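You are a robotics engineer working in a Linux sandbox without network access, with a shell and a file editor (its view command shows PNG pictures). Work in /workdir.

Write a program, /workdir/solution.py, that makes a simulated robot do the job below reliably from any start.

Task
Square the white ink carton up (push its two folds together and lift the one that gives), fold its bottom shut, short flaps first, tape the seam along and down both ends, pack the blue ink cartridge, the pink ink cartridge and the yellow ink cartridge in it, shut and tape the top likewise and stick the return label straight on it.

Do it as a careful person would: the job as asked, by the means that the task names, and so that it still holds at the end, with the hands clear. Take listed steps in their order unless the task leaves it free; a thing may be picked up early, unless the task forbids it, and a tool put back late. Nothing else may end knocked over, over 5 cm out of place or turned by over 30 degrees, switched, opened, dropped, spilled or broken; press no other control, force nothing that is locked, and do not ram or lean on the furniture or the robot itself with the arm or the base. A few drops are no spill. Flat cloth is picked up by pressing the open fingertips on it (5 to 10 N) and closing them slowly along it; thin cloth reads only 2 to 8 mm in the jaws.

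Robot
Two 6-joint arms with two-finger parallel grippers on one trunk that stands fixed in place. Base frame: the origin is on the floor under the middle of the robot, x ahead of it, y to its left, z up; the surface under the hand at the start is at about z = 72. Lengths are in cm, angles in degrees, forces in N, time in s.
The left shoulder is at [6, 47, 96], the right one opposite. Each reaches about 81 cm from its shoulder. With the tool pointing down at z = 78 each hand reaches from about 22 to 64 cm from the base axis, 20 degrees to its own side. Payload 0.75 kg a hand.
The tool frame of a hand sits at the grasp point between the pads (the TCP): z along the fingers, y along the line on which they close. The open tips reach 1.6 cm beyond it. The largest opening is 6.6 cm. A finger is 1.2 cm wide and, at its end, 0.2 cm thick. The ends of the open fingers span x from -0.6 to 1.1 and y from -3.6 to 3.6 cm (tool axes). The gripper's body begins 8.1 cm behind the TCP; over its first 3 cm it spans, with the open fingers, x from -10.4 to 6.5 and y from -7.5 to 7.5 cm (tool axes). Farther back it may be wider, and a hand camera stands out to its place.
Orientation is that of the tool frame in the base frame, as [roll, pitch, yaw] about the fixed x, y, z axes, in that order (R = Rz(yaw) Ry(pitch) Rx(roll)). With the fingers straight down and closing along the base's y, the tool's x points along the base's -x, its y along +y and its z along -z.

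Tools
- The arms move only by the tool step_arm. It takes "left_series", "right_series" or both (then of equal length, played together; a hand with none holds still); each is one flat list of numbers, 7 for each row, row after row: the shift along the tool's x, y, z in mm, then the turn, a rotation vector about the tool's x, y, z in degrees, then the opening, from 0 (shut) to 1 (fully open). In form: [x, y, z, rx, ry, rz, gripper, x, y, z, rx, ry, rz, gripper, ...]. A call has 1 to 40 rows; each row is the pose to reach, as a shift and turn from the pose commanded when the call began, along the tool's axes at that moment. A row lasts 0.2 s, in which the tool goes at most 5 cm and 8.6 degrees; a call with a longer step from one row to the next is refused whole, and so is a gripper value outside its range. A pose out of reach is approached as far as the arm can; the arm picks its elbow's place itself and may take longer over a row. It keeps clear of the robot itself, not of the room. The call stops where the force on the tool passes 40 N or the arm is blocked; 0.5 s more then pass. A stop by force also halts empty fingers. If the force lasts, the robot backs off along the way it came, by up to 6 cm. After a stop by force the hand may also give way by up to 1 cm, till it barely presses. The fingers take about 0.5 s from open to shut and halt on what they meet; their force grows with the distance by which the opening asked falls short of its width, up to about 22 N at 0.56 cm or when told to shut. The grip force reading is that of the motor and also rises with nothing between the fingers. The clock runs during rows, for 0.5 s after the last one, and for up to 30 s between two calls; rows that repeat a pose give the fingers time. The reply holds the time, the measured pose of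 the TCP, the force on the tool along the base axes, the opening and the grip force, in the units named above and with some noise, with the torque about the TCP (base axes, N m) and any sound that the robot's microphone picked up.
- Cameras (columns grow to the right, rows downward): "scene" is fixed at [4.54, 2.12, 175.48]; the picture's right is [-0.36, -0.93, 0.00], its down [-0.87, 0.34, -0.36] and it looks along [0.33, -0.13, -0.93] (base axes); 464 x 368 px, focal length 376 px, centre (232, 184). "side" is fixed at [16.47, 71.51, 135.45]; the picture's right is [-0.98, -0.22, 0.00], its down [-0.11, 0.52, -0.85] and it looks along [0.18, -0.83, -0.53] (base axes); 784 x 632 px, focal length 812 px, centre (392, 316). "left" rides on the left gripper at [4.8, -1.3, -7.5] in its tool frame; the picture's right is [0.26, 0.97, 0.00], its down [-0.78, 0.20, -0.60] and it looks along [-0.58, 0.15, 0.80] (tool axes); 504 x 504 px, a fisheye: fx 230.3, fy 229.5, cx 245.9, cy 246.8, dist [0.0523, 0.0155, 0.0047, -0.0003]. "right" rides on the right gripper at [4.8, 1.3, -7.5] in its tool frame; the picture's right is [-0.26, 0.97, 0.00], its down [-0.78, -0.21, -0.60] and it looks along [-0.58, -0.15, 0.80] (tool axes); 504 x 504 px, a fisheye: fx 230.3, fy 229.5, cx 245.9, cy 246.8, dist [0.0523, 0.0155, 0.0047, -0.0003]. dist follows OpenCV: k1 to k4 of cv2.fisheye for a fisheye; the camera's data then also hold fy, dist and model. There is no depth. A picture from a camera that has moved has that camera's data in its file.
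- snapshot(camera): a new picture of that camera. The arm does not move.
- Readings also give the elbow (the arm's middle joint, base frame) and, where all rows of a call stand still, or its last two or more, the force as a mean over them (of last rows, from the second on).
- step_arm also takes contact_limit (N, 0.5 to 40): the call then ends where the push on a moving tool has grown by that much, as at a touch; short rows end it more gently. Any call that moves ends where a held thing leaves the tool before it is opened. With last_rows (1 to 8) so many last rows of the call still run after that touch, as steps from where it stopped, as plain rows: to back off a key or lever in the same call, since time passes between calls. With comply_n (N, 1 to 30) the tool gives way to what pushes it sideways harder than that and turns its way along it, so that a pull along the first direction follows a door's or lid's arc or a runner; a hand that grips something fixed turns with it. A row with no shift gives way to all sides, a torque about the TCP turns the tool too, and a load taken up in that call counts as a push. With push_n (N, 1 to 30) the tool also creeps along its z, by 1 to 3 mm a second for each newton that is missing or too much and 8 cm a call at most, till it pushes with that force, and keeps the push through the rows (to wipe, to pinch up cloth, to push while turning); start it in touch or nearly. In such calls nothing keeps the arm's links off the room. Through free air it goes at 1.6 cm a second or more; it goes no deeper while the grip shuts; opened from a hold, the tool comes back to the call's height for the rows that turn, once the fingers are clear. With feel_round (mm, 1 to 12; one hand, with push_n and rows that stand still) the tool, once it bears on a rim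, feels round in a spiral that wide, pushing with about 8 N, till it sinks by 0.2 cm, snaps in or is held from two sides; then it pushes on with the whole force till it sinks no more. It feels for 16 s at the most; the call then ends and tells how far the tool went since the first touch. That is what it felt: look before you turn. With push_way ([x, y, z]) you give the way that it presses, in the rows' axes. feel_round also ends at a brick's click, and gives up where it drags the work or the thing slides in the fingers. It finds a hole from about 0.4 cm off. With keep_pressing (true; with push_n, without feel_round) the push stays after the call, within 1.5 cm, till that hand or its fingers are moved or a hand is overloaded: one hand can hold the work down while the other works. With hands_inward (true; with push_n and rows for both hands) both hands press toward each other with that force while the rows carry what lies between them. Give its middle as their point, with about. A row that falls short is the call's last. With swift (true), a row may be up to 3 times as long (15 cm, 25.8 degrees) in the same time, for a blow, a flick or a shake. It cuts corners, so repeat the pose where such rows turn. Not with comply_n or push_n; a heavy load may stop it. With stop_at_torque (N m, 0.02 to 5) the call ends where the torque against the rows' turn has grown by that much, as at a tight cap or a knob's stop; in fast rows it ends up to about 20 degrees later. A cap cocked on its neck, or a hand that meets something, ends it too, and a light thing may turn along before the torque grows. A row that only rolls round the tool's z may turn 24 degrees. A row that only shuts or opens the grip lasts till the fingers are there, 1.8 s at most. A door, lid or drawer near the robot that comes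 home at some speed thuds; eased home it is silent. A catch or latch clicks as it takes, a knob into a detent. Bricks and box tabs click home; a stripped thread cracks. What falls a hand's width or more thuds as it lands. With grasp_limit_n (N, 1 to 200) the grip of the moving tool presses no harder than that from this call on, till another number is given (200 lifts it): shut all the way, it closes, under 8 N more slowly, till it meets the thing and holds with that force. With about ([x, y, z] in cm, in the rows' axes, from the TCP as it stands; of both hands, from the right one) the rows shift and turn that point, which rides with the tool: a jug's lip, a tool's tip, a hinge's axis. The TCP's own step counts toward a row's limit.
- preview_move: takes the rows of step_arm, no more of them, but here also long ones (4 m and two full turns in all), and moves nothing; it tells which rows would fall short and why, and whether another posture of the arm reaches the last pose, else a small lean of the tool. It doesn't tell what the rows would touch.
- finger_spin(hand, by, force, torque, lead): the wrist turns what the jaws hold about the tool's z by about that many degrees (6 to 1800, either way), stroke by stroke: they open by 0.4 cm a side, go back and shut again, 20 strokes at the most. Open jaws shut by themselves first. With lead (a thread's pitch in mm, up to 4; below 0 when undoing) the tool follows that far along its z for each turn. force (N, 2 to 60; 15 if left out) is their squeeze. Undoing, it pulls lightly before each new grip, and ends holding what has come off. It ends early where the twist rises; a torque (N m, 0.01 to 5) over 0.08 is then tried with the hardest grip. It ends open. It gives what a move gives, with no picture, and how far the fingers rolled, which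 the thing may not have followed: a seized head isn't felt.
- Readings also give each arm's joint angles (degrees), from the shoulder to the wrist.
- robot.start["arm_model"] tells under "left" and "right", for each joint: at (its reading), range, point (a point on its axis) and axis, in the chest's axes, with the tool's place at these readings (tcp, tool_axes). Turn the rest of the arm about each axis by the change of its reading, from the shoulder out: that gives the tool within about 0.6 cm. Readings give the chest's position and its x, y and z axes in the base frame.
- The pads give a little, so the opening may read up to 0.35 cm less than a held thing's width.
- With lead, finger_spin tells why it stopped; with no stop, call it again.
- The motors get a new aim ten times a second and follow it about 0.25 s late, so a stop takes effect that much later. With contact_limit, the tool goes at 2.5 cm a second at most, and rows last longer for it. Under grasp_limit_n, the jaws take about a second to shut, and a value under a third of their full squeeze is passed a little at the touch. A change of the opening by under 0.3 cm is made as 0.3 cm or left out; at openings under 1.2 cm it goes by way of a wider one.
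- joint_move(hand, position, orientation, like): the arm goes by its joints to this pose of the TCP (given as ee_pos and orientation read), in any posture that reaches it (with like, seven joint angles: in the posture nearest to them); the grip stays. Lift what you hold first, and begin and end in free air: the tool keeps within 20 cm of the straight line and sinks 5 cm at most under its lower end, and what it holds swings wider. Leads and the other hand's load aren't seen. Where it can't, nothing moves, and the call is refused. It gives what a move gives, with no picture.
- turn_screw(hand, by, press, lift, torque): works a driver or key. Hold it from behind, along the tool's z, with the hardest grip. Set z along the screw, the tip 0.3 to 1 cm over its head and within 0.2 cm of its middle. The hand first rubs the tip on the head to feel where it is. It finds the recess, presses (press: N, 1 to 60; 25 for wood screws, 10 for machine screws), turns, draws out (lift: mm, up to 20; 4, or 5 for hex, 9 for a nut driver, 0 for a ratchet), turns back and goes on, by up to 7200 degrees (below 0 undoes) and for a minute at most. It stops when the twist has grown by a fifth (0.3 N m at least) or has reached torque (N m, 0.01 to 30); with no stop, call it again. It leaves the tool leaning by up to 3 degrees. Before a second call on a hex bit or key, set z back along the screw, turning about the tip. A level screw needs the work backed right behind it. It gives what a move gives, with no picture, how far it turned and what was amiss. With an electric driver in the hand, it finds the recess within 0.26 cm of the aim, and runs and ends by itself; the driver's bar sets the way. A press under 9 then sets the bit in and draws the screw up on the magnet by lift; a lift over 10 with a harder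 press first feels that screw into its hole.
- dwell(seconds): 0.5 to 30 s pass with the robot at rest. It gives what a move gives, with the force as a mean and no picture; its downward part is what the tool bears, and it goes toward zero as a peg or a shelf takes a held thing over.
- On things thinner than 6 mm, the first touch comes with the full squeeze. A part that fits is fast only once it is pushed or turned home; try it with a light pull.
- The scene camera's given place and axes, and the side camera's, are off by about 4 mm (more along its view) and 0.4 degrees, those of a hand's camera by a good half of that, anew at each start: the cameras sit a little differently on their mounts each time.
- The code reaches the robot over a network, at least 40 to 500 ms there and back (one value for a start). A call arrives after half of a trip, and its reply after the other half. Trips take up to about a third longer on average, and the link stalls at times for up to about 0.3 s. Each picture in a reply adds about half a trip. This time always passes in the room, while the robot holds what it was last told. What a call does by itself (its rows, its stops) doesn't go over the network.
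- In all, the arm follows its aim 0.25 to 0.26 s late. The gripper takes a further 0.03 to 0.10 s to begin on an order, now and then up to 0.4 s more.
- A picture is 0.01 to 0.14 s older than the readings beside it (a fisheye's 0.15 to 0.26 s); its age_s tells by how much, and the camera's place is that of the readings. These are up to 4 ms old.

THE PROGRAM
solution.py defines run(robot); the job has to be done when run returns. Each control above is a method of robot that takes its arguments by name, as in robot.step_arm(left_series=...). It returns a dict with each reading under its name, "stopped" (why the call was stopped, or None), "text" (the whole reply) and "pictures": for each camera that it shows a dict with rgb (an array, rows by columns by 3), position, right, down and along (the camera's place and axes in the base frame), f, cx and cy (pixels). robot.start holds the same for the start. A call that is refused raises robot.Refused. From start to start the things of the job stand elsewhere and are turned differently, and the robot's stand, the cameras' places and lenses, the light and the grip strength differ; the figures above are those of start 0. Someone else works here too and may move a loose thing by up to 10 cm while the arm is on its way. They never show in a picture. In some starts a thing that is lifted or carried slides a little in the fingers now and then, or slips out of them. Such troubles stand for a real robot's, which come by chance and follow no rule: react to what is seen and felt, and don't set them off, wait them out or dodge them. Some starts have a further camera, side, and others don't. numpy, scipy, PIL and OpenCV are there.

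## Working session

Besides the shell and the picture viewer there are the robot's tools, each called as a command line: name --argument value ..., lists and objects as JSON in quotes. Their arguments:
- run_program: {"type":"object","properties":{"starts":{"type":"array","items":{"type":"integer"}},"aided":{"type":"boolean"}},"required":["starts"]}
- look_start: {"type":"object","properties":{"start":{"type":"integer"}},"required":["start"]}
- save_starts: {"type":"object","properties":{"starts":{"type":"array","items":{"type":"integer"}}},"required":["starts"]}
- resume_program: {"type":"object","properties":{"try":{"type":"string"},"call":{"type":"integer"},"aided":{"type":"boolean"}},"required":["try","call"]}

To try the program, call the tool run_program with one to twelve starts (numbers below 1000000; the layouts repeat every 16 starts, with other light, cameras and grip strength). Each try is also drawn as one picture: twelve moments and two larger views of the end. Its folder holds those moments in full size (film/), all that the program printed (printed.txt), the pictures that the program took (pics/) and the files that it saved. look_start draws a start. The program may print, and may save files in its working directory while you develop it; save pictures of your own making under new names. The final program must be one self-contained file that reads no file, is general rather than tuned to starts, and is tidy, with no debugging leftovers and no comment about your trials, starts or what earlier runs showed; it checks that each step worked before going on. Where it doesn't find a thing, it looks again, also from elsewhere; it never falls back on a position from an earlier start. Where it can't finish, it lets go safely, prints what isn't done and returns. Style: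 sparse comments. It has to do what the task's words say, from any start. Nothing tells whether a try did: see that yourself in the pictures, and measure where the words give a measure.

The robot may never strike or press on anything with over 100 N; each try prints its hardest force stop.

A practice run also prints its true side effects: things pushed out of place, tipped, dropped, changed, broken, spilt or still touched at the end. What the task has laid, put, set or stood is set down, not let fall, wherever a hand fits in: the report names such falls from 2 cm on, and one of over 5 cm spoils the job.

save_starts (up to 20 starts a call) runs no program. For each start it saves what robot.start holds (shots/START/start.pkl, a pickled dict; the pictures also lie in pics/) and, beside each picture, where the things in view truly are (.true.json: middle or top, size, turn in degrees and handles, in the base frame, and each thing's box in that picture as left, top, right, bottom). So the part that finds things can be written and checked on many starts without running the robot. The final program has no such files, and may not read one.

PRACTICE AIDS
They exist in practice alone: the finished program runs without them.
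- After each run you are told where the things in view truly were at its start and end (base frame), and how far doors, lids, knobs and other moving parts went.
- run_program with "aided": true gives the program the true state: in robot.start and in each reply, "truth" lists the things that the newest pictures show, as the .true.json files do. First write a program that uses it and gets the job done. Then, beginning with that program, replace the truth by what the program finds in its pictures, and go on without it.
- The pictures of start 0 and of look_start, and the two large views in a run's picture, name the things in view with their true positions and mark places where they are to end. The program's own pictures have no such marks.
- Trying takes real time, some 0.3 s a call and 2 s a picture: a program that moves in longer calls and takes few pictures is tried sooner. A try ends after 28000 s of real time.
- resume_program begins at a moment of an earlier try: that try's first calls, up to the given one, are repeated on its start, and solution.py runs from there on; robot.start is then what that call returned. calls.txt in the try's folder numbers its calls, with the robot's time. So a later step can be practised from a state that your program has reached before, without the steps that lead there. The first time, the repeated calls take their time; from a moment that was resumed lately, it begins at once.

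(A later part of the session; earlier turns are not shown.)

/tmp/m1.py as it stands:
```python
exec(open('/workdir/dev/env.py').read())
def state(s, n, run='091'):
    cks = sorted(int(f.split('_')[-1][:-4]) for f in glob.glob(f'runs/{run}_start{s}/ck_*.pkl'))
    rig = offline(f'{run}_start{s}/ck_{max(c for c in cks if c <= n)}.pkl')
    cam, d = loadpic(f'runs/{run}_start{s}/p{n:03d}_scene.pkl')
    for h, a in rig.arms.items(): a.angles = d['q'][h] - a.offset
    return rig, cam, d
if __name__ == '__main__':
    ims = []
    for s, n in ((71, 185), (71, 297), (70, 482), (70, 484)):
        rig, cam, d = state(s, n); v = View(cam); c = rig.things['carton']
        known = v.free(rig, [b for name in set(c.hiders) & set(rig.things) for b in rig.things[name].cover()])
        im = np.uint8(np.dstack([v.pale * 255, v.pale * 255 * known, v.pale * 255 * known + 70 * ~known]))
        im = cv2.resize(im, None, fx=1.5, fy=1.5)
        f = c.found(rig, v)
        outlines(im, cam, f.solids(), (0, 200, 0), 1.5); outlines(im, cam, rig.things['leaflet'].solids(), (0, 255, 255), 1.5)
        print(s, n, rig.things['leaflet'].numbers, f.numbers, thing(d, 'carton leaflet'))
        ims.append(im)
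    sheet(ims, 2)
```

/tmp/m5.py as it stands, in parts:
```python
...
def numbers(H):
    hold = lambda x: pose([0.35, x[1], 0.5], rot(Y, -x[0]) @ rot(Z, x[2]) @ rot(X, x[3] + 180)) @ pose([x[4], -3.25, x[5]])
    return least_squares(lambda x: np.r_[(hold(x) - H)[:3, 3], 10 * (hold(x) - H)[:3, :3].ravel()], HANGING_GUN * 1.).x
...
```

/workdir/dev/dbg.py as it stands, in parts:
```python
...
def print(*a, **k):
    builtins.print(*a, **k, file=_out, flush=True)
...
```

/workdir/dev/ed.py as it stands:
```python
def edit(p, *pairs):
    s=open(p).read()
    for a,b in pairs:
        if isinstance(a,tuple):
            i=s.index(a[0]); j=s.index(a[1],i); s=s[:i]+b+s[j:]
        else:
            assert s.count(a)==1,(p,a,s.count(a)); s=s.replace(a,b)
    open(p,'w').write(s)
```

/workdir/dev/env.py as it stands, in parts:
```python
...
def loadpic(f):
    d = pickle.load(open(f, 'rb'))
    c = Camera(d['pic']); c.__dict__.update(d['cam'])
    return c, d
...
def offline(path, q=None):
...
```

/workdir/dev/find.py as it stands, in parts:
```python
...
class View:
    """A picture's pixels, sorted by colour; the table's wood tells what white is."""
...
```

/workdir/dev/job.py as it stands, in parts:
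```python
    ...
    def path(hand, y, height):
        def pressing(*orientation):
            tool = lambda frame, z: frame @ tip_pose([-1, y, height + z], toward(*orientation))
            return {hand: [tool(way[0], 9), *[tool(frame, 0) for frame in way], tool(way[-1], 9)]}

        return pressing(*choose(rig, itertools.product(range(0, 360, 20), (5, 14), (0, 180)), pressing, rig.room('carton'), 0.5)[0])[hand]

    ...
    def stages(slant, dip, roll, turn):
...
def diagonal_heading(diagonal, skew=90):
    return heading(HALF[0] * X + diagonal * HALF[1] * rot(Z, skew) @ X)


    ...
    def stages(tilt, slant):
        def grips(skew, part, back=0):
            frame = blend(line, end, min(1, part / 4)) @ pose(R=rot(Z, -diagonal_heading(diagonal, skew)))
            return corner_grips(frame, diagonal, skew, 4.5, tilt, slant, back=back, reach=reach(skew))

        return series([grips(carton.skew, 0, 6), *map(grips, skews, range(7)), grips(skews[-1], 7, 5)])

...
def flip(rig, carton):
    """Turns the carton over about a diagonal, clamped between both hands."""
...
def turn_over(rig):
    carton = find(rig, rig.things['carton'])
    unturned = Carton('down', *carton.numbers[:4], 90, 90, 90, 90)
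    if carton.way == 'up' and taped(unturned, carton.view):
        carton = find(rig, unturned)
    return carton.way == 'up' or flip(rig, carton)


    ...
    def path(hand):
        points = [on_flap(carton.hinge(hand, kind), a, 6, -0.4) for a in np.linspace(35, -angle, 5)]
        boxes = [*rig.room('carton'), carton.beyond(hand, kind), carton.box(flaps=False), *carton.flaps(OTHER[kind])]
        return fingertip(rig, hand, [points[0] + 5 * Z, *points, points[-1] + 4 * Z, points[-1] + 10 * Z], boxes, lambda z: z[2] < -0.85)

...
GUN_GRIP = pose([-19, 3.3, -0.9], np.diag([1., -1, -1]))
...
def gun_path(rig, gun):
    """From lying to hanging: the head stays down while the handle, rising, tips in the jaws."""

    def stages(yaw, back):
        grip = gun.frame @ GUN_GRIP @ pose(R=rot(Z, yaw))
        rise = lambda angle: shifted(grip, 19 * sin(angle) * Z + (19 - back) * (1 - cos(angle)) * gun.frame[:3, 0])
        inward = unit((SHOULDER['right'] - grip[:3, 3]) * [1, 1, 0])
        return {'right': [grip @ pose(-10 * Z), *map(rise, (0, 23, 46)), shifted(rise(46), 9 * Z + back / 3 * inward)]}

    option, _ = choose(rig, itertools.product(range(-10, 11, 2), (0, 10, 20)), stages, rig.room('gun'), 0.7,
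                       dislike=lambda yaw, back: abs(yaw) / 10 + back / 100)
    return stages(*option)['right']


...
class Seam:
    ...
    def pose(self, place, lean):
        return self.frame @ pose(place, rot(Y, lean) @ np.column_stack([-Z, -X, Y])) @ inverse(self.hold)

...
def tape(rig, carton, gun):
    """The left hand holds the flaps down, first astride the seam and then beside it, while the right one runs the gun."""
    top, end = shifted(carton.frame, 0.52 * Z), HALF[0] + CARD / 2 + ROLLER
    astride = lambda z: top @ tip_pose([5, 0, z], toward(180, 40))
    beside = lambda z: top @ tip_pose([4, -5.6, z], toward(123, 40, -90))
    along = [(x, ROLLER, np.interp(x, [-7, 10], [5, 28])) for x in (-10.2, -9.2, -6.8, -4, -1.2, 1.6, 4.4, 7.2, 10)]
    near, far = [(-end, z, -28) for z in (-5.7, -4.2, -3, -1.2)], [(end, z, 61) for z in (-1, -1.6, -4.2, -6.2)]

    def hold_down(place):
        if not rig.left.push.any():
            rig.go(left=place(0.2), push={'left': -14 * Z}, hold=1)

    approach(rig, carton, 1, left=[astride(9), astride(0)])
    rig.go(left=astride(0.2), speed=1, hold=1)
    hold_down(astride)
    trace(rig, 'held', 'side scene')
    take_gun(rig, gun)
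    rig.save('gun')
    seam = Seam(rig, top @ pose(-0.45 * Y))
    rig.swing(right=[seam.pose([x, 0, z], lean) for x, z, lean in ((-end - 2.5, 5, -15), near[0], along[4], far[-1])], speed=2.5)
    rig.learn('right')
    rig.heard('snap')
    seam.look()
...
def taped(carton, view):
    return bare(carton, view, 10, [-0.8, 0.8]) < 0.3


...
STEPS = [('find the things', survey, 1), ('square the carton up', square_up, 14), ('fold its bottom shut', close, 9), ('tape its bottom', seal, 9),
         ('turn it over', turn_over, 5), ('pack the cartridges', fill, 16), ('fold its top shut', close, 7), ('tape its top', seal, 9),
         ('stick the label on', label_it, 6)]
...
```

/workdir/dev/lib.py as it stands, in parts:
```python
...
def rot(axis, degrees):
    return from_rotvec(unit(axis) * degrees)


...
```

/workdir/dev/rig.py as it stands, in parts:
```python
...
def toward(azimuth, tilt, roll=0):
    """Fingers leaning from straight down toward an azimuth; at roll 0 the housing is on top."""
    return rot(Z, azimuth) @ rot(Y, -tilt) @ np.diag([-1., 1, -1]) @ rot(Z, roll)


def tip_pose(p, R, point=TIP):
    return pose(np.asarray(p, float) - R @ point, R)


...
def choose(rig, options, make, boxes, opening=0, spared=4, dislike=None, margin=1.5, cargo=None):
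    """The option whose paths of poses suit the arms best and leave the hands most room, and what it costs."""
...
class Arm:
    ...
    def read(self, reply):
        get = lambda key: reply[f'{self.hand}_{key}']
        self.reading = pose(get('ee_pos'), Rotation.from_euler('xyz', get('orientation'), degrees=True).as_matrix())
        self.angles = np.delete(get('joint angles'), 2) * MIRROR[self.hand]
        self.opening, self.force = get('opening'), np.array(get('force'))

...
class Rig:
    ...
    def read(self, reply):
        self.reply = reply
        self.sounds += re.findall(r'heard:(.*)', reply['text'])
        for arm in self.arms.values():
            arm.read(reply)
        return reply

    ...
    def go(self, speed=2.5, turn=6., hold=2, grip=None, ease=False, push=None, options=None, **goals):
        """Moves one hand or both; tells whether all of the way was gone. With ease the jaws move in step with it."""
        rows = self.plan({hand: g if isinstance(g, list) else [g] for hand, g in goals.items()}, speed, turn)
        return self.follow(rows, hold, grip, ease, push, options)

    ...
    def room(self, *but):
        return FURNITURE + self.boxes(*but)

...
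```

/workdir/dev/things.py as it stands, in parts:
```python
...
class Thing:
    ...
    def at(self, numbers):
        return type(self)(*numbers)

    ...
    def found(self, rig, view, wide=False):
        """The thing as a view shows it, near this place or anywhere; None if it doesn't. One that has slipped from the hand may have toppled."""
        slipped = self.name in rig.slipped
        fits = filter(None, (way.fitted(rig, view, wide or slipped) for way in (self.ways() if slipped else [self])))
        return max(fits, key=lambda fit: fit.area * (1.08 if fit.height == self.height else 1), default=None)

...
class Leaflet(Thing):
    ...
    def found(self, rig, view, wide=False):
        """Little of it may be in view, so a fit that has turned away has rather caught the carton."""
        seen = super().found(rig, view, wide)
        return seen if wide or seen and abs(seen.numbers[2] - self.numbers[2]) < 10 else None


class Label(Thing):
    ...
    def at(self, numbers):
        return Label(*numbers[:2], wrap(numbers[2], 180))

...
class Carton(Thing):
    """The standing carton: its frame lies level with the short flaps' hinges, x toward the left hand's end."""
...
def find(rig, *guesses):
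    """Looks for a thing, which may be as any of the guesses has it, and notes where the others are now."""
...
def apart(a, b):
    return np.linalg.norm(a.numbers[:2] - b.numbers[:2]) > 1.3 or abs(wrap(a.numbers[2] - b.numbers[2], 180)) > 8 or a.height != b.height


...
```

```bash
cd /workdir; grep -n -A28 '^#### 4' runs/092_start62/out.txt | cut -c1-230; ls runs/092_start62 | grep -E '^(p4[6-9]|4[6-9])' | head -40 | tr '\n' ' '; for s in 48 35 40 43 57 37 38 39 63 61 62; do echo "== $s"; grep -A12 '^#### 4' runs/092_start$s/out.txt | grep -E 'clamped|up |over |down |!!' | cut -c1-200; done
```

```text
242:#### 4 turn it over
243-find q0.92 carton 39.3,-9.8,145.2,88.0,90,90,90,90 err 0.6,-0.1,0.2,-2.0,nan,nan,nan,-0 | off -0.0,0.0,-0.1 
244-  choose flip [ 55  43  -7  -1 100] 2.3
245-confirm q0.92 carton 39.3,-9.9,145.0,88.3,90,90,90,90 err 0.3,0.0,0.0,0.8,-4,-0,-5,-0 | off 0.0,-0.0,-0.2 scene
246-475clamped l 40.3,4.0,84.6 lag 0.4,0.4,0.0 F -3,8,0 | r 45.3,-18.5,84.6 lag 0.0,0.1,0.1 F 2,-10,-0 |  C=[36.8, -12.7, 84.7]/-43/90 bb=90 fb=90 lb=94 LW=88 rb=95
247-477up l 40.2,4.2,89.8 lag 0.4,0.2,0.7 F -5,16,-2 | r 45.2,-18.4,90.3 lag 0.1,0.0,0.2 F 5,-16,-1 |  C=[36.9, -12.5, 90.2]/-43/91 bb=90 bt=8 fb=90 lb=94 LW=87 rb=95
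248-  !! 479 ['stopped in row 1 (left hand): the held thing left the tool; the commanded pose is now the measured one']
249-481over l 41.0,2.7,80.8 lag 0.5,1.2,-0.8 F 0,-0,-1 | r 43.6,-16.8,79.7 lag 0.9,-1.1,0.3 F 5,1,-2 |  C=[44.4, -13.4, 84.6]/-36/90 bt=8 fb=90 lb=94 LW=87 rb=94
250-483down l 40.9,2.8,78.1 lag 0.6,1.1,-0.8 F -1,1,-1 | r 43.6,-16.8,77.4 lag 0.9,-1.1,-0.1 F -1,-1,0 |  C=[44.4, -13.4, 84.6]/-36/90 bt=8 fb=90 lb=94 LW=87 rb=94
251-ck round 486 t 1119 real 2317
252-  !! not found carton scene False 0.2923714
253-  !! not found carton scene True 0.49793324
254-  !! not found carton left False 0.46779117
255-  !! not found carton left True 0.48920175
256-find q0.71 carton 47.7,-2.6,61.1,86.6,0,-0,0,-0 err 7.5,17.2,-82.9,-6.0,nan,nan,0,nan | off 4.7,4.4,-3.7 
257-ck after 4 493 t 1136 real 2352
258-#### 5 pack the cartridges
259-  !! not found carton scene False 0.29137915
260-  !! not found carton scene True 0.4987613
261-  !! not found carton left False 0.4667572
262-  !! not found carton left True 0.4878492
263-find q0.71 carton 47.4,-2.8,62.1,84.8,0,-0,0,0 err 7.3,17.0,-81.9,-7.8,nan,nan,0,nan | off -0.3,-0.2,1.0 
264-  choose steer [  1.    0.6  40.  -20. ] 7.8 | l strain 1.7 q [-60.  20.  84. -41. -50. -79.]..[-24.  43. 129. 128.  -6.  36.] spare 11.8 | r strain 1.2 q [  19.   33.   45.   38.   41. -113.]..[  24.   62.  103.   60.   87. -
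265-  !! confirm carton not seen 0.22
266-Again: the carton has moved.
267-ck round 504 t 1170 real 2398
268-  !! not found carton scene False 0.29115897
269-  !! not found carton scene True 0.4993482
270-  !! not found carton left False 0.4724611
463peek_left.pkl 463peek_left.png 466peek_right.pkl 466peek_right.png 475clamped_scene.pkl 475clamped_scene.png 477up_scene.pkl 477up_scene.png 481over_scene.pkl 481over_scene.png 483down_scene.pkl 483down_scene.png p462_scene.pkl p462_scene.png p470_scene.pkl p470_scene.png p472_scene.pkl p472_scene.png p490_scene.pkl p490_scene.png p492_left.pkl p492_left.png p493_right.pkl p493_right.png p495_scene.pkl p495_scene.png p497_left.pkl p497_left.png p498_right.pkl p498_right.png == 48
272clamped l 40.5,4.3,84.8 lag 0.2,0.1,-0.2 F -4,10,-2 | r 45.4,-18.3,84.8 lag -0.1,-0.0,-0.1 F 2,-11,4 |  C=[37.4, -12.3, 84.7]/-43/90 bb=90 bt=8 fb=90 lb=96 lt=1 LW=87 rb=91
274up l 40.4,4.4,90.4 lag 0.2,-0.1,0.1 F -4,10,-1 | r 45.3,-18.3,90.4 lag 0.0,-0.1,0.1 F 3,-9,-0 |  C=[37.3, -12.2, 90.4]/-43/91 bb=90 bt=8 fb=90 lb=96 lt=1 LW=87 rb=91
277over l 42.3,4.3,80.1 lag -0.8,-0.4,-0.1 F -3,18,0 | r 44.7,-18.6,79.5 lag -0.2,0.7,0.5 F 2,-16,-1 |  C=[50.4, -10.3, 79.6]/-118/90 bb=90 bt=8 fb=90 lb=96 lt=1 LW=87 rb=91
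279down l 42.3,4.4,77.6 lag -0.8,-0.5,-0.3 F -3,18,2 | r 44.6,-18.5,77.0 lag -0.1,0.6,0.3 F 6,-16,-1 |  C=[50.4, -10.2, 77.3]/-118/90 bb=90 bt=8 fb=90 lb=96 lt=1 LW=87 rb=91
  !! 282 ['stopped in row 3 (left hand): the held thing left the tool; the commanded pose is now the measured one']
== 35
  !! 266 ['stopped in row 4 (left hand): the held thing left the tool; the commanded pose is now the measured one']
267clamped l 39.2,7.4,84.7 lag 0.5,0.1,-0.1 F -8,13,3 | r 40.9,-15.8,84.9 lag -0.6,0.3,-0.2 F 5,-12,-0 |  C=[34.0, -8.5, 84.7]/-50/91 bb=90 fb=90 lb=95 lt=1 LW=87 rb=91
269up l 39.1,7.5,89.9 lag 0.6,0.0,0.6 F -4,13,-1 | r 40.5,-15.8,90.2 lag -0.2,0.2,0.3 F 2,-11,-3 |  C=[33.7, -8.4, 89.9]/-51/91 bb=90 fb=90 lb=95 lt=1 LW=87 rb=91
272over l 41.4,7.7,79.8 lag -0.9,-0.7,0.2 F 5,16,-1 | r 39.0,-15.4,79.1 lag 0.6,0.4,0.9 F 2,-18,-3 |  C=[46.1, -8.3, 79.1]/-131/88 bb=90 fb=90 lb=95 lt=1 LW=87 rb=91
274down l 41.4,7.8,77.3 lag -0.9,-0.8,-0.0 F 2,22,3 | r 39.0,-15.1,77.2 lag 0.6,0.2,0.1 F -7,-20,6 |  C=[46.1, -8.1, 77.2]/-131/90 bb=90 bt=8 fb=90 lb=95 lt=1 LW=87 rb=91
  !! 277 ['stopped in row 3 (right hand): the held thing left the tool; the commanded pose is now the measured one']
== 40
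278clamped l 39.0,7.2,84.8 lag 0.6,0.4,-0.1 F -5,10,0 | r 40.9,-15.7,84.7 lag -0.5,0.2,-0.0 F 4,-9,0 |  C=[34.1, -8.2, 84.7]/-50/90 bb=90 fb=90 lb=97 LW=87 rb=91
  !! 280 ['stopped in row 8 (right hand): the held thing left the tool; the commanded pose is now the measured one']
281up l 39.0,7.3,90.2 lag 0.7,0.2,0.3 F -6,12,-0 | r 40.4,-15.7,90.2 lag -0.1,0.1,0.3 F 2,-10,-1 |  C=[33.8, -8.0, 90.1]/-51/90 bb=90 fb=90 lb=97 LW=87 rb=91
  !! 283 ['stopped in row 19 (left hand): the held thing left the tool; the commanded pose is now the measured one']
284over l 41.2,7.5,80.0 lag -0.7,-0.5,0.0 F 4,15,-1 | r 39.4,-15.5,79.2 lag 0.1,0.5,0.8 F 3,-15,1 |  C=[46.7, -7.7, 78.5]/-128/82 bb=90 fb=90 lb=97 LW=87 rb=91
286down l 41.1,7.7,77.1 lag -0.7,-0.7,0.2 F 1,18,-0 | r 39.2,-15.1,77.6 lag 0.3,0.2,-0.3 F -5,-18,6 |  C=[46.6, -7.6, 77.2]/-129/90 bb=90 fb=90 lb=97 LW=87 rb=91
  !! 289 ['stopped in row 3 (left hand): the held thing left the tool; the commanded pose is now the measured one']
== 43
290clamped l 38.9,7.5,84.8 lag 0.7,0.1,-0.2 F -2,9,2 | r 41.1,-15.7,85.3 lag -0.7,0.1,-0.7 F 2,-11,-1 |  C=[33.8, -8.7, 84.9]/-49/91 bb=90 bt=11 fb=90 lb=96 LW=87 rb=92
  !! 292 ['stopped in row 9 (left hand): the held thing left the tool; the commanded pose is now the measured one']
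293up l 39.0,7.5,90.1 lag 0.6,0.1,0.4 F -6,14,-2 | r 40.9,-15.7,91.2 lag -0.6,0.1,-0.7 F 4,-12,2 |  C=[33.8, -8.7, 90.6]/-50/93 bb=90 fb=90 ft=-1 lb=96 LW=87 rb=92
296over l 41.2,7.7,79.9 lag -0.8,-0.7,0.1 F 3,15,-2 | r 39.6,-15.7,79.2 lag -0.0,0.7,0.8 F 2,-15,0 |  C=[46.4, -8.4, 78.6]/-129/82 bb=90 fb=90 ft=-1 lb=96 LW=87 rb=92
298down l 41.3,7.7,77.3 lag -0.9,-0.8,0.0 F 0,16,1 | r 39.4,-15.5,77.1 lag 0.2,0.5,0.2 F -5,-17,0 |  C=[46.4, -8.5, 77.2]/-130/89 bb=90 bt=8 fb=90 lb=96 LW=87 rb=92
  !! 301 ['stopped in row 3 (left hand): the held thing left the tool; the commanded pose is now the measured one']
== 57
278clamped l 40.3,7.0,84.7 lag 0.3,0.3,-0.1 F -3,11,0 | r 45.5,-15.5,84.7 lag -0.2,0.2,-0.0 F 4,-11,-1 |  C=[37.9, -9.7, 84.7]/-43/90 bb=90 fb=90 lb=94 LW=87 rb=90
280up l 40.3,7.1,90.0 lag 0.3,0.2,0.5 F -5,11,-3 | r 45.4,-15.4,90.1 lag -0.0,0.1,0.4 F 7,-9,-2 |  C=[37.8, -9.6, 90.1]/-43/91 bb=90 fb=90 lb=94 LW=87 rb=90
  !! 282 ['stopped in row 31 (right hand): the held thing left the tool; the commanded pose is now the measured one']
283over l 41.9,7.6,79.6 lag -0.3,-0.7,0.4 F -1,16,0 | r 44.4,-15.4,79.7 lag 0.1,0.5,0.3 F -5,-18,0 |  C=[50.4, -7.4, 79.2]/-119/90 bb=90 bt=1 lb=94 LW=87 rb=90
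285down l 42.3,7.5,77.6 lag -0.7,-0.7,-0.3 F -5,23,7 | r 44.6,-15.3,77.6 lag -0.2,0.5,-0.3 F -2,-21,9 |  C=[50.7, -7.5, 77.2]/-119/90 bb=90 bt=1 fb=90 lb=94 LW=87 rb=90
  !! 288 ['stopped in row 3 (left hand): the held thing left the tool; the commanded pose is now the measured one']
== 37
299clamped l 37.6,4.2,84.8 lag 0.1,0.1,-0.1 F -4,11,1 | r 42.5,-18.6,84.5 lag -0.2,0.3,0.1 F 5,-11,-1 |  C=[34.5, -12.5, 84.7]/-43/90 bb=90 fb=90 ft=-1 lb=98 lt=1 LW=88 rb=90
301up l 37.5,4.3,90.4 lag 0.2,0.1,0.1 F -1,11,-1 | r 42.4,-18.6,90.3 lag -0.1,0.2,0.2 F 3,-12,-2 |  C=[34.4, -12.5, 90.4]/-43/90 bb=90 fb=90 ft=-1 lb=98 lt=1 LW=88 rb=90
  !! 303 ['stopped in row 17 (left hand): the held thing left the tool; the commanded pose is now the measured one']
304over l 39.1,4.8,79.4 lag -0.5,-0.9,0.6 F -1,20,-0 | r 41.3,-18.6,79.6 lag 0.2,0.8,0.4 F -1,-21,0 |  C=[46.9, -10.3, 79.2]/-119/90 bb=90 fb=90 ft=-1 lb=97 lt=1 LW=87 rb=90
306down l 39.3,4.9,77.4 lag -0.8,-1.0,-0.1 F -5,28,8 | r 41.5,-18.6,77.6 lag 0.0,0.7,-0.3 F -3,-24,8 |  C=[47.1, -10.3, 77.2]/-119/90 bb=90 fb=90 ft=-1 lb=97 lt=1 LW=87 rb=90
  !! 309 ['stopped in row 3 (left hand): the held thing left the tool; the commanded pose is now the measured one']
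== 38
279clamped l 37.7,4.4,84.6 lag -0.0,-0.2,0.1 F -4,14,-0 | r 42.7,-18.4,84.6 lag -0.4,0.3,0.0 F 5,-14,-1 |  C=[34.3, -12.3, 84.7]/-43/90 bb=90 bt=8 fb=90 lb=94 lt=1 LW=88 rb=91 rt=-1
281up l 37.6,4.4,90.2 lag 0.1,-0.3,0.3 F -2,12,-2 | r 42.6,-18.4,90.2 lag -0.3,0.2,0.3 F 3,-12,-1 |  C=[34.2, -12.2, 90.3]/-43/90 bb=90 bt=8 fb=90 lb=94 lt=1 LW=87 rb=91 rt=-1
  !! 283 ['stopped in row 17 (left hand): the held thing left the tool; the commanded pose is now the measured one']
284over l 39.1,4.7,79.2 lag -0.5,-1.0,0.8 F -3,22,-1 | r 41.6,-18.5,79.6 lag -0.1,0.9,0.4 F 1,-20,1 |  C=[46.8, -10.1, 79.3]/-118/91 bb=90 bt=8 fb=90 lb=94 lt=1 LW=87 rb=91 rt=-1
286down l 39.4,4.5,77.5 lag -0.8,-0.9,-0.2 F -8,29,8 | r 41.6,-18.6,77.3 lag -0.2,0.9,-0.0 F -4,-25,6 |  C=[46.9, -10.3, 77.2]/-119/90 bb=90 bt=8 fb=90 lb=94 lt=1 LW=87 rb=91 rt=-1
  !! 289 ['stopped in row 3 (left hand): the held thing left the tool; the commanded pose is now the measured one']
== 39
284clamped l 42.5,10.0,84.9 lag 0.2,0.6,-0.3 F -2,10,-0 | r 43.6,-12.7,84.8 lag -0.3,0.1,-0.1 F 2,-10,-0 |  C=[37.0, -5.3, 84.7]/-52/90 bb=90 fb=90 lb=97 LW=88 rb=90
286up l 42.3,10.1,90.4 lag 0.4,0.5,0.1 F -2,8,-2 | r 43.4,-12.6,90.2 lag -0.1,0.1,0.3 F 1,-8,-2 |  C=[36.7, -5.2, 90.2]/-53/90 bb=90 fb=90 lb=97 LW=88 rb=90
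  !! 288 ['stopped in row 25 (left hand): the held thing left the tool; the commanded pose is now the measured one']
289over l 43.8,10.4,79.9 lag -0.4,-0.5,0.1 F 3,14,-0 | r 42.5,-12.3,79.3 lag 0.1,0.3,0.7 F 4,-14,-2 |  C=[49.7, -4.8, 79.2]/-127/87 bb=90 fb=90 lb=96 LW=87 rb=90
291down l 43.8,10.5,77.3 lag -0.4,-0.5,0.0 F 3,14,-1 | r 42.5,-12.2,77.4 lag 0.1,0.3,-0.1 F -4,-16,2 |  C=[49.7, -4.8, 77.2]/-127/89 bb=90 fb=90 lb=96 LW=87 rb=90
  !! 294 ['stopped in row 3 (right hand): the held thing left the tool; the commanded pose is now the measured one']
== 63
  !! 272 ['stopped in row 5 (right hand): the held thing left the tool; the commanded pose is now the measured one']
273clamped l 38.8,7.5,84.4 lag 0.8,0.2,0.3 F -6,12,-1 | r 41.0,-15.8,85.1 lag -0.7,0.2,-0.5 F 5,-12,0 |  C=[33.6, -9.2, 84.7]/-48/90 bb=90 bt=8 fb=90 lb=96 LW=88 rb=90
275up l 38.9,7.5,89.6 lag 0.7,0.1,0.9 F -7,12,-2 | r 40.9,-15.8,90.6 lag -0.6,0.2,-0.1 F 4,-11,-1 |  C=[33.6, -9.1, 89.9]/-49/90 bb=90 bt=8 fb=90 lb=96 LW=87 rb=90
278over l 41.2,7.6,80.1 lag -0.8,-0.6,-0.1 F 2,16,-0 | r 39.2,-15.5,79.3 lag 0.3,0.4,0.7 F 0,-16,-1 |  C=[45.7, -8.6, 78.0]/-130/79 bb=90 bt=8 ft=-1 lb=96 LW=87 rb=90
280down l 41.3,7.6,77.8 lag -0.9,-0.5,-0.5 F -2,20,7 | r 39.1,-15.3,77.2 lag 0.5,0.3,0.1 F -6,-20,2 |  C=[45.9, -8.8, 77.2]/-131/90 bb=90 bt=8 fb=90 lb=96 LW=87 rb=90
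  !! 282 ['stopped in row 5 (right hand): the held thing left the tool; the commanded pose is now the measured one']
== 61
279clamped l 37.2,7.2,84.6 lag 0.5,0.2,0.0 F -5,8,0 | r 42.6,-15.2,84.8 lag -0.2,-0.1,-0.1 F 5,-8,-1 |  C=[34.5, -10.0, 84.7]/-40/90 bb=90 bt=1 fb=90 lb=95 LW=87 rb=93
281up l 36.9,7.1,90.1 lag 0.8,0.3,0.4 F -5,9,-2 | r 42.5,-15.2,90.5 lag -0.2,-0.1,-0.0 F 7,-7,-1 |  C=[34.3, -10.0, 90.3]/-40/90 bb=90 bt=1 fb=90 lb=95 LW=87 rb=93
284over l 38.9,7.4,79.7 lag -0.3,-0.6,0.3 F -2,19,-0 | r 41.4,-15.3,79.7 lag 0.1,0.5,0.3 F 2,-16,-1 |  C=[46.8, -7.6, 79.6]/-119/93 bt=1 fb=90 lb=95 LW=87 rb=93
286down l 39.3,7.3,78.1 lag -0.8,-0.4,-0.8 F -3,23,4 | r 41.4,-15.3,77.3 lag 0.0,0.5,0.0 F -1,-20,4 |  C=[47.0, -7.8, 77.2]/-120/90 bt=1 fb=90 lb=95 LW=87 rb=93
  !! 288 ['stopped in row 5 (left hand): the held thing left the tool; the commanded pose is now the measured one']
== 62
475clamped l 40.3,4.0,84.6 lag 0.4,0.4,0.0 F -3,8,0 | r 45.3,-18.5,84.6 lag 0.0,0.1,0.1 F 2,-10,-0 |  C=[36.8, -12.7, 84.7]/-43/90 bb=90 fb=90 lb=94 LW=88 rb=95
477up l 40.2,4.2,89.8 lag 0.4,0.2,0.7 F -5,16,-2 | r 45.2,-18.4,90.3 lag 0.1,0.0,0.2 F 5,-16,-1 |  C=[36.9, -12.5, 90.2]/-43/91 bb=90 bt=8 fb=90 lb=94 LW=87 rb=95
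  !! 479 ['stopped in row 1 (left hand): the held thing left the tool; the commanded pose is now the measured one']
481over l 41.0,2.7,80.8 lag 0.5,1.2,-0.8 F 0,-0,-1 | r 43.6,-16.8,79.7 lag 0.9,-1.1,0.3 F 5,1,-2 |  C=[44.4, -13.4, 84.6]/-36/90 bt=8 fb=90 lb=94 LW=87 rb=94
483down l 40.9,2.8,78.1 lag 0.6,1.1,-0.8 F -1,1,-1 | r 43.6,-16.8,77.4 lag 0.9,-1.1,-0.1 F -1,-1,0 |  C=[44.4, -13.4, 84.6]/-36/90 bt=8 fb=90 lb=94 LW=87 rb=94
  !! not found carton scene False 0.2923714
  !! not found carton scene True 0.49793324
  !! not found carton left False 0.46779117
```

```bash
cd /workdir; grep -n -A75 '^#### 3' runs/092_start60/out.txt | cut -c1-190; echo; grep -hE '^ [0-9]+ .* fit ' runs/092_start*/out.txt | sed -E 's/.* fit ([^ ]+) ([^ ]+) ([^ ]+) .*/\2/' | python3 -c "
import sys, numpy as np
a=np.array([[float(x) for x in l.split(',')] for l in sys.stdin]); print(len(a)); print(np.percentile(a,[0,0.5,2,10,50,90,98,99.5,100],axis=0).T)"
```

```text
96:#### 3 tape its bottom
97-find q0.93 carton 43.3,-4.6,129.6,87.7,89,88,89,49 err 0.5,-0.5,-0.4,-2.3,nan,nan,nan,nan | off 0.0,0.0,0.1 
98-  bare 0.9469213
99-  choose steer [-1.  1. 40.  0.] 0.6
100-confirm q0.94 carton 43.4,-4.7,129.6,88.3,90,90,89,47 err 0.4,-0.3,-0.4,0.9,-8,37,-1,9 | off 0.1,-0.1,-0.0 scene
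101-178steered l 36.6,0.9,86.6 lag -0.2,-0.1,0.3 F 3,-2,1 | r 42.6,-21.9,86.7 lag -0.1,0.1,0.2 F -1,-1,-1 |  C=[33.9, -15.8, 84.6]/-41/90 bb=53 bt=6 fb=38 lb=97 lt=1 LW=87 rb=90
102-ck round 179 t 452 real 827
103-find q0.90 carton 39.6,-10.4,138.6,87.8,88,77,89,61 err 0.7,-0.4,-0.4,-2.2,nan,nan,-1,23 | off 0.1,0.1,-0.4 
104-  bare 0.831329
105-confirm q0.92 carton 39.5,-10.4,138.4,88.0,88,74,89,58 err 0.3,-0.1,-0.6,0.6,-9,20,-1,19 | off -0.1,0.1,-0.1 scene
106-185held l 36.3,-7.0,90.7 lag -0.4,-0.1,-0.6 F 2,-3,15 | r 29.9,-51.8,108.0 lag -0.1,-0.3,0.0 F 1,-2,-1 |  C=[32.3, -18.1, 84.6]/-41/90 bb=66 bt=7 fb=87 ft=2 lb=97 lt=1 LW=87 rb=90
107-  choose gun_path [-10   0] 2.6 | r strain 1.6 q [ -4.   3. 104.  -0.  26. 168.]..[ -3.  24. 131.   0.  73. 169.] spare 18.9
108-confirm q0.92 gun 55.3,-52.9,-2.1 err 0.1,-0.0,-0.1 | off -0.0,-0.0,-0.2 right
109-  choose gun_path [-10   0] 2.2
110-  !! 190 ['stopped in row 2 (right hand): the held thing left the tool; the commanded pose is now the measured one']
111-ck gun 194 t 498 real 906
112- 200 -13.2,-5.7,-28.0 p0,0 at -12.9,-2.0,-5.5 ang -31,-7,2 lag 0.7,-0.2,0.3 fit 61,-3,1 18.8,1.5 0.01 o2.16 F 4,5,-7
113- 202 -13.2,-5.7,-28.0 p0,0 at -12.1,-1.2,-6.0 ang -29,8,-1 lag 0.5,-0.2,0.2 fit 53,-2,-0 19.5,-2.3 0.34 o2.16 F 1,3,-5
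114- 204 -13.2,-5.7,-28.0 p0,0 at -12.7,0.0,-6.2 ang -28,1,-0 lag 0.0,-0.2,0.7 fit 53,-2,-0 19.5,-2.3 0.32 o2.16 F 1,2,-6
115- 207 -12.5,-4.2,-28.0 p3,0 at -12.2,0.6,-6.0 ang -23,2,2 lag -0.0,0.0,0.0 fit 52,-7,2 19.4,-2.3 0.35 o2.23 F -9,-7,-4
116- 209 -12.5,-3.0,-28.0 p3,0 at -12.2,0.0,-2.6 ang -23,-1,3 lag -0.0,-0.0,-0.0 fit 52,-10,5 19.4,-2.3 0.34 o2.33 F 1,4,-7
117- 211 -12.5,-1.2,-28.0 p3,0 at -12.1,0.4,-0.9 ang -26,2,2 lag -0.1,0.0,-0.0 fit 49,-11,7 19.4,-2.3 0.36 o2.35 F 5,6,-7
118- 213 -13.3,-0.9,-28.0 p0,0 at -11.4,1.0,0.4 ang -38,2,-5 lag 0.5,0.0,0.6 fit 48,-2,1 19.5,-2.3 0.35 o2.16 F 2,1,-5
119-  !! 214 ['heard: thud', 'stopped in row 6 (right hand): the held thing left the tool; the commanded pose is now the measured one']
120-Again: the gun is not in the hand.
121-ck round 218 t 545 real 1012
122-find q0.92 carton 37.3,-12.4,139.8,90.1,88,86,89,65 err 0.4,-0.1,-0.2,-0.7,nan,nan,-1,12 | off -2.3,-2.0,1.3 
123-  bare 0.9623077
124-  choose steer [-1.  1. 40.  0.] 0.6
125-confirm q0.91 carton 37.3,-12.4,139.9,90.0,89,86,89,66 err 0.4,-0.1,-0.1,-0.8,-9,33,-1,14 | off 0.0,0.0,0.0 scene
126-226steered l 36.3,0.9,87.0 lag -0.0,0.0,-0.1 F -1,2,1 | r 42.7,-22.0,87.1 lag 0.0,0.0,-0.2 F 1,-1,-0 |  C=[33.7, -16.3, 84.7]/-39/90 bb=53 bt=6 fb=52 lb=97 lt=1 LW=87 rb=90 rt=-1
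127-ck round 227 t 570 real 1051
128-find q0.92 carton 39.3,-10.7,140.3,87.7,88,80,89,71 err 0.6,-0.4,-0.7,-2.3,nan,nan,-0,19 | off -0.2,-0.2,1.3 
129-  bare 0.9420325
130-confirm q0.92 carton 39.2,-10.6,140.1,87.9,88,76,89,67 err 0.3,-0.1,-0.9,0.5,-9,23,-0,14 | off -0.1,0.1,-0.1 scene
131-233held l 35.5,-7.3,90.3 lag -0.0,-0.2,-0.2 F 2,-1,13 | r 29.7,-52.1,108.0 lag 0.1,-0.0,0.0 F 1,-0,1 |  C=[33.8, -16.1, 84.7]/-39/90 bb=90 bt=7 fb=90 lb=97 lt=1 LW=87 rb=90
132-  choose gun_path [ 0 10] 21.4 | r strain 21.3 q [ 7. 59. 11. -0. 88. 67.]..[  9.  81.  11.   0. 110.  70.] spare -2.5
133-  !! limits right [-12.   -30.    11.23  -0.    85.     0.  ] [  6.77  71.51 112.     0.    97.26  67.12]
134-confirm q0.92 gun 61.4,-21.2,120.0 err 0.0,-0.1,-0.0 | off -0.2,0.2,0.3 right
135-  !! limits right [ 6.64 69.39 11.23  0.   88.14 66.97] [ 6.77 80.63 13.04  0.16 96.6  67.12]
136-  !! 237 ['right hand out of reach, approached as far as the arm can: row 5 (row 5: joint 2 at its end (1 is at the shoulder); short by 1.2 cm and 0.0 degrees)']
137-  choose gun_path [-10   0] 2.5
138-  !! limits right [ 6.71 75.82 11.23  0.08 92.5  67.05] [ 6.71 75.82 11.23  0.08 92.5  67.05]
139-  !! limits right [ 6.71 75.82 11.23  0.08 92.5  67.05] [ 6.71 75.82 11.23  0.08 92.5  67.05]
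140-Again: the gun is not in the hand.
141-  !! limits right [ 6.71 75.82 11.23  0.08 92.5  67.05] [ 6.71 75.82 11.23  0.08 92.5  67.05]
142-  !! limits right [ 6.71 70.2  11.23  0.08 92.5  67.05] [ 6.71 75.82 11.23  0.08 98.12 67.05]
143-ck round 241 t 610 real 1122
144-  !! limits right [-12.   -30.    11.23   0.    85.     0.  ] [  6.71  70.2  112.     0.08  98.12  67.05]
145-find q0.92 carton 39.3,-10.6,140.2,87.6,88,80,89,72 err 0.6,-0.4,0.2,-2.4,nan,nan,nan,19 | off 0.0,0.1,-0.0 
146-  bare 0.9444871
147-confirm q0.92 carton 39.3,-10.6,140.2,87.5,88,82,89,68 err 0.3,-0.1,0.2,0.1,-9,29,-1,15 | off -0.0,0.0,-0.0 scene
148-247held l 35.7,-7.4,90.3 lag -0.2,-0.0,-0.2 F 2,-3,13 | r 30.0,-52.4,109.1 lag -0.2,0.3,-1.1 F -1,1,-2 |  C=[33.8, -16.1, 84.7]/-40/90 bb=90 bt=7 fb=90 lb=97 lt=1 LW=87 rb=90
149-  choose gun_path [ 0 10] 21.1 | r strain 21.0 q [ 7. 59. 11. -0. 88. 68.]..[  9.  81.  11.   0. 110.  70.] spare -2.4
150-  !! limits right [-12.   -30.    11.23   0.    85.     0.  ] [  6.71  71.5  112.     0.    97.27  67.63]
151-confirm q0.91 gun 61.3,-21.4,119.6 err -0.3,-0.2,0.6 | off -0.4,0.1,0.5 right
152-  !! limits right [ 6.71 71.5  11.23  0.   88.14 67.63] [ 6.71 80.63 11.23  0.   97.27 67.63]
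153-  !! 251 ['right hand out of reach, approached as far as the arm can: row 7 (row 7: joint 2 at its end (1 is at the shoulder); short by 1.2 cm and 0.0 degrees)']
154-  choose gun_path [-10   0] 2.5
155-  !! limits right [ 6.71 79.22 11.23  0.   89.55 67.63] [ 6.71 79.22 11.23  0.   89.55 67.63]
156-  !! limits right [ 6.71 79.22 11.23  0.   89.55 67.63] [ 6.71 79.22 11.23  0.   89.55 67.63]
157-Again: the gun is not in the hand.
158-  !! limits right [ 6.71 79.22 11.23  0.   89.55 67.63] [ 6.71 79.22 11.23  0.   89.55 67.63]
159-  !! limits right [ 6.71 73.56 11.23  0.   89.55 67.63] [ 6.71 79.22 11.23  0.   95.21 67.63]
160-ck round 255 t 651 real 1194
161-  !! limits right [-12.   -30.    11.23   0.    85.     0.  ] [  6.71  73.56 112.     0.    95.21  67.63]
162-find q0.92 carton 39.3,-10.5,140.1,87.6,88,80,89,76 err 0.5,-0.4,0.1,-2.4,nan,nan,nan,22 | off -0.0,0.1,-0.1 
163-  bare 0.9494643
164-confirm q0.93 carton 39.2,-10.5,139.9,87.8,88,80,89,67 err 0.3,-0.1,-0.1,0.4,-9,27,-1,14 | off -0.0,0.0,-0.2 scene
165-261held l 35.6,-7.4,90.3 lag -0.2,0.1,-0.2 F 2,-4,12 | r 29.7,-52.4,110.0 lag 0.1,0.3,-2.0 F 2,-0,2 |  C=[33.8, -15.9, 84.7]/-40/90 bb=90 bt=8 fb=90 lb=97 lt=1 LW=87 rb=90
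166-  choose gun_path [ 0 10] 22.3 | r strain 22.2 q [ 7. 59. 11.  0. 88. 67.]..[  9.  81.  11.   0. 109.  69.] spare -2.8
167-  !! limits right [-12.   -30.    11.23   0.    85.     0.  ] [  6.6   71.55 112.     0.    97.22  66.72]
168-  !! limits right [ 6.6  71.55 11.23  0.   97.22 66.72] [ 6.6  71.55 11.23  0.   97.22 66.72]
169-  !! limits right [ 6.6  71.55 11.23  0.   97.22 66.72] [ 6.6  71.55 11.23  0.   97.22 66.72]
170-Again: an arm did not get where it should.
171-  !! limits right [ 6.6  71.55 11.23  0.   97.22 66.72] [ 6.6  71.55 11.23  0.   97.22 66.72]

636
[[18.7    18.8    18.9    19.1    19.4    19.6    19.9    20.1825 20.5   ]
 [-2.3    -2.3     1.      1.2     1.8     2.4     2.63    2.7     3.1   ]]
```

```bash
cd /workdir; cat > /tmp/e1.py <<'EOF'
import sys; sys.path.insert(0, '/workdir/dev')
from ed import edit
edit('/workdir/dev/job.py',
("""    carton = find(rig, rig.things['carton'])
    unturned = Carton('down', *carton.numbers[:4], 90, 90, 90, 90)
    if carton.way == 'up' and taped(unturned, carton.view):
        carton = find(rig, unturned)
    return carton.way == 'up' or flip(rig, carton)
""", """    \"\"\"Turned or not, the carton has much the same outline; the tape tells which.\"\"\"
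    expected = rig.things['carton']
    if expected.way == 'down':
        return flip(rig, find(rig, expected))
    unturned = lambda carton, turn=0: Carton('down', *carton.middle, carton.yaw + turn, *[90] * 5)
    carton = find(rig, expected, unturned(expected, -2 * diagonal_heading(-1)))
    turned = not taped(unturned(carton), carton.view)
    rig.things['carton'] = Carton('up', *carton.numbers[:4]) if turned else unturned(carton)
    return turned
"""),
("('turn it over', turn_over, 5)", "('turn it over', turn_over, 8)"),
("astride = lambda z: top @ tip_pose([5, 0, z], toward(180, 40))", "astride = lambda z: top @ tip_pose([5, min(z / 6, 0.7), z], toward(180, 40))"),
("    rig.go(left=astride(0.2), speed=1, hold=1)\n", "    rig.go(left=[astride(4), astride(0.2)], speed=1, hold=1)\n"),
("""    def stages(yaw, back):
        grip = gun.frame @ GUN_GRIP @ pose(R=rot(Z, yaw))
""", """    def stages(yaw, back, lean):
        grip = gun.frame @ GUN_GRIP @ pose(R=rot(lean, np.linalg.norm(lean)) @ rot(Z, yaw))
"""))
EOF
sed -i 's/rot(lean, np.linalg.norm(lean)) @ rot(Z, yaw)/from_rotvec(lean) @ rot(Z, yaw)/' /tmp/e1.py
cat >> /tmp/e1.py <<'EOF'
edit('/workdir/dev/job.py',
("""    option, _ = choose(rig, itertools.product(range(-10, 11, 2), (0, 10, 20)), stages, rig.room('gun'), 0.7,
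                       dislike=lambda yaw, back: abs(yaw) / 10 + back / 100)
""", """    leans = [(0, 0, 0), *itertools.product((-16, -8, 0, 8, 16), (-24, -12, 0, 12, 24), (0,))]
    option, _ = choose(rig, itertools.product(range(-10, 11, 2), (0, 10, 20), leans), stages, rig.room('gun'), 0.7,
                       dislike=lambda yaw, back, lean: abs(yaw) / 10 + back / 100 + np.linalg.norm(lean) / 8 + 4 * any(lean))
"""))
EOF
python3 /tmp/e1.py; sed -i 's/leans = \[(0, 0, 0), \*itertools.product((-16, -8, 0, 8, 16), (-24, -12, 0, 12, 24), (0,))\]/leans = itertools.product((0, -8, 8, -16, 16), (0, -12, 12, -24, 24), (0,))/' dev/job.py
cat dev/env.py | head -60
cat > /tmp/m2.py <<'EOF'
exec(open('/tmp/m1.py').read().split("if __name__")[0])
import time
for s in (60, 62, 48, 35, 40, 43, 57, 37, 38, 39, 63, 61):
    for f in sorted(glob.glob(f'runs/092_start{s}/*held_scene.pkl'))[:4]:
        n = int(os.path.basename(f)[:3])
        cks = sorted(int(g.split('_')[-1][:-4]) for g in glob.glob(f'runs/092_start{s}/ck_*.pkl'))
        rig = offline(f'092_start{s}/ck_{min(c for c in cks if c > n)}.pkl')
        cam, d = loadpic(f)
        for h, a in rig.arms.items(): a.angles = d['q'][h] - a.offset
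        rig.held = None
        c = rig.things['carton']; g = c.at([*c.numbers[:4], 88, 88, 88, 88])
        seen = g.found(rig, View(cam))
        g2 = c.at([*c.numbers[:4], 90, 90, 90, 90]); seen2 = g2.found(rig, View(cam))
        print(s, n, c.way, seen and ('%.2f' % seen.quality, seen.numbers[:3] - g.numbers[:3], seen.numbers[4:].round(), apart(seen, g)), '|', seen2 and ('%.2f' % seen2.quality, seen2.numbers[:3] - g.numbers[:3], apart(seen2, g)))
EOF
python3 /tmp/m2.py 2>&1 | cut -c1-220
```

```text
import sys, glob, pickle, json, os, time
os.chdir('/workdir')
for _f in ('lib', 'rig', 'calib', 'see', 'find', 'things', 'explain'):
    if os.path.exists(f'dev/{_f}.py'): exec(open(f'dev/{_f}.py').read())
np.set_printoptions(precision=2, suppress=True, linewidth=200)
def loadpic(f):
    d = pickle.load(open(f, 'rb'))
    c = Camera(d['pic']); c.__dict__.update(d['cam'])
    return c, d
def thing(d, name):
    return next((t for t in d['truth'] or [] if t['name'] == name), None)
def true_hold(d):
    t = thing(d, 'blue tape gun')
    if not t: return None
    c, h = apply(inverse(d['at']['right']), [t['centre'], t['handles'][0]])
    v = np.sign(c[1] - h[1]) * Y
    d = c - h
    u = unit([d[0], 0, d[2]])
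    R = np.column_stack([u, v, np.cross(u, v)])
    R = R @ rot(Z, math.degrees(math.atan2(d @ v, d @ u) - math.atan2(1.75, 9.35)))
    return pose(c - R @ [-14.15, 5.05, 0], R)
def ring(c, r, w, n=24):
    return np.array([[c[0] + r * cos(a), c[1] + r * sin(a), w] for a in np.linspace(0, 360, n, endpoint=False)])
def dots(im, cam, P, col=(0, 0, 255), s=1):
    for p in cam.project(P): cv2.circle(im, (int((p[0] + .5) * s * 8 - 4), int((p[1] + .5) * s * 8 - 4)), 8, col, -1, cv2.LINE_AA, 3)
def edges(box, n=20):
    F, h = box
    P = []
    for a in range(3):
        for s in itertools.product((-1, 1), repeat=2):
            for t in np.linspace(-1, 1, n): P.append(np.insert(np.array(s, float), a, t) * h)
    return apply(F, P)
def sheet(ims, cols, out='/tmp/a.png'):
    ims = list(ims) + [ims[0] * 0] * (-len(ims) % cols)
    cv2.imwrite(out, np.vstack([np.hstack(ims[i:i + cols]) for i in range(0, len(ims), cols)]))
class Fake:
    def __init__(s, q):
        s.arms = {h: Arm(h) for h in HANDS}
        for h, a in s.arms.items(): a.angles = np.array(q[h]); a.aim = a.angles
        s.things = {}; s.held = None; s.slipped = set()
def shot(n):
    st = pickle.load(open(f'shots/{n}/start.pkl', 'rb'))
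    T = {}
    for f in glob.glob(f'shots/{n}/pics/000_*.true.json'):
        for t in json.load(open(f))['things']: T[t['name']] = t
    return Camera(st['pictures']['scene']), dict(truth=list(T.values()), q={h: np.delete(st[h + '_joint angles'], 2) * MIRROR[h] for h in HANDS})
def outlines(im, cam, solids, col=(0, 0, 255), s=1):
    for p in solids: cv2.polylines(im, [cv2.convexHull(np.int32(((cam.project(p) + .5) * s - .5) * 8))], True, col, 1, cv2.LINE_AA, 3)
exec(open('dev/job.py').read()); exec(open('dev/truth.py').read())
def offline(path, q=None):
    d = pickle.load(open('/workdir/runs/' + path, 'rb'))
    rig = object.__new__(Rig)
    rig.arms = {h: Arm(h) for h in HANDS}; rig.left, rig.right = rig.arms.values()
    for h, a in rig.arms.items(): a.adrift = False; a.__dict__.update(d['arms'][h])
    rig.slipped = set(); rig.__dict__.update(d['more'])
    def unpack(p):
        if p:
            t = object.__new__(globals()[p[0]]); t.__dict__.update(p[1]); return t
    rig.things = {n: unpack(p) for n, p in d['things'].items()}
    rig.home, rig.doubted = unpack(d['home']), {}
60 185 down ('0.92', array([-1.66, -2.2 ,  0.47]), array([88., 86., 91., 88.]), np.True_) | ('0.92', array([-1.62, -2.23,  0.36]), np.True_)
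60 233 down ('0.93', array([0.02, 0.11, 0.42]), array([88., 93., 92., 86.]), False) | ('0.93', array([-0.01,  0.11,  0.52]), False)
60 247 down ('0.93', array([-0.03,  0.03,  0.28]), array([88., 91., 91., 86.]), False) | ('0.93', array([-0.03,  0.03,  0.29]), False)
60 261 down ('0.93', array([0.01, 0.06, 0.39]), array([88., 92., 91., 86.]), False) | ('0.93', array([0.01, 0.06, 0.4 ]), False)
62 186 down ('0.93', array([0.12, 0.27, 0.36]), array([88., 92., 90., 88.]), False) | ('0.93', array([0.08, 0.29, 0.32]), False)
62 298 down ('0.75', array([-0.3 ,  0.24, -0.84]), array([151.,  56.,  40., 123.]), False) | ('0.79', array([-0.1 ,  0.12, -0.14]), False)
62 382 down ('0.75', array([-0.31,  0.21, -0.83]), array([154.,  55.,  40., 123.]), False) | ('0.79', array([-0.11,  0.09, -0.01]), False)
48 185 down ('0.90', array([0.21, 0.15, 0.16]), array([88., 95., 89., 91.]), False) | ('0.90', array([0.15, 0.17, 0.36]), False)
48 415 up ('0.86', array([-0.15,  0.31, -0.56]), array([89., 93., 88., 99.]), False) | ('0.87', array([-0.22,  0.35, -0.49]), False)
35 179 down ('0.93', array([0.16, 0.18, 0.42]), array([88., 93., 88., 81.]), False) | ('0.93', array([0.12, 0.16, 0.56]), False)
35 413 up ('0.90', array([ 0.02, -0.01,  0.3 ]), array([91., 82., 88., 95.]), False) | ('0.90', array([-0.04,  0.05,  0.17]), False)
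40 175 down ('0.93', array([-0.07,  0.03,  0.44]), array([88., 95., 91., 88.]), False) | ('0.93', array([-0.13,  0.05,  0.46]), False)
40 426 up ('0.92', array([-0.02,  0.06,  0.06]), array([88., 86., 88., 91.]), False) | ('0.92', array([-0.05,  0.03,  0.22]), False)
43 188 down ('0.93', array([0.32, 0.33, 0.07]), array([89., 93., 90., 86.]), False) | ('0.93', array([0.3 , 0.33, 0.14]), False)
43 446 up ('0.93', array([ 0.05, -0.06,  0.15]), array([88., 87., 88., 94.]), False) | ('0.93', array([ 0.04, -0.06,  0.15]), False)
57 186 down ('0.91', array([0.01, 0.01, 0.31]), array([88., 96., 94., 89.]), False) | ('0.91', array([-0.04,  0.04,  0.32]), False)
57 442 up ('0.91', array([-0.14,  0.04,  0.59]), array([88., 86., 88., 91.]), False) | ('0.91', array([-0.13,  0.03,  0.62]), False)
37 191 down ('0.92', array([ 0.38,  0.24, -0.17]), array([88., 92., 89., 87.]), False) | ('0.92', array([ 0.38,  0.25, -0.14]), False)
37 445 up ('0.93', array([ 0.13, -0.08, -0.19]), array([88., 88., 88., 91.]), False) | ('0.93', array([ 0.13, -0.08, -0.23]), False)
38 183 down ('0.88', array([0.17, 0.41, 0.5 ]), array([88., 95., 89., 91.]), False) | ('0.90', array([-0.22,  0.44,  1.82]), False)
38 423 up ('0.86', array([-0.14,  0.02,  0.56]), array([88., 92., 88., 95.]), False) | ('0.87', array([-0.26,  0.09,  0.54]), False)
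39 183 down ('0.91', array([0.04, 0.  , 0.17]), array([88., 94., 93., 82.]), False) | ('0.91', array([0.03, 0.02, 0.13]), False)
39 439 up ('0.91', array([-0.14,  0.06,  0.18]), array([89., 86., 88., 91.]), False) | ('0.91', array([-0.12,  0.05,  0.1 ]), False)
63 185 down ('0.94', array([-0.02,  0.12,  0.53]), array([88., 93., 88., 85.]), False) | ('0.94', array([-0.05,  0.11,  0.76]), False)
63 439 up ('0.92', array([ 0.06, -0.06,  0.39]), array([88., 88., 88., 88.]), False) | ('0.92', array([ 0.07, -0.07,  0.39]), False)
61 185 down ('0.92', array([0.05, 0.08, 0.18]), array([88., 92., 90., 85.]), False) | ('0.92', array([-0.01,  0.08,  0.65]), False)
61 437 up ('0.91', array([-0.07,  0.12, -0.1 ]), array([88., 87., 88., 96.]), False) | ('0.91', array([-0.12,  0.15, -0.08]), False)
```

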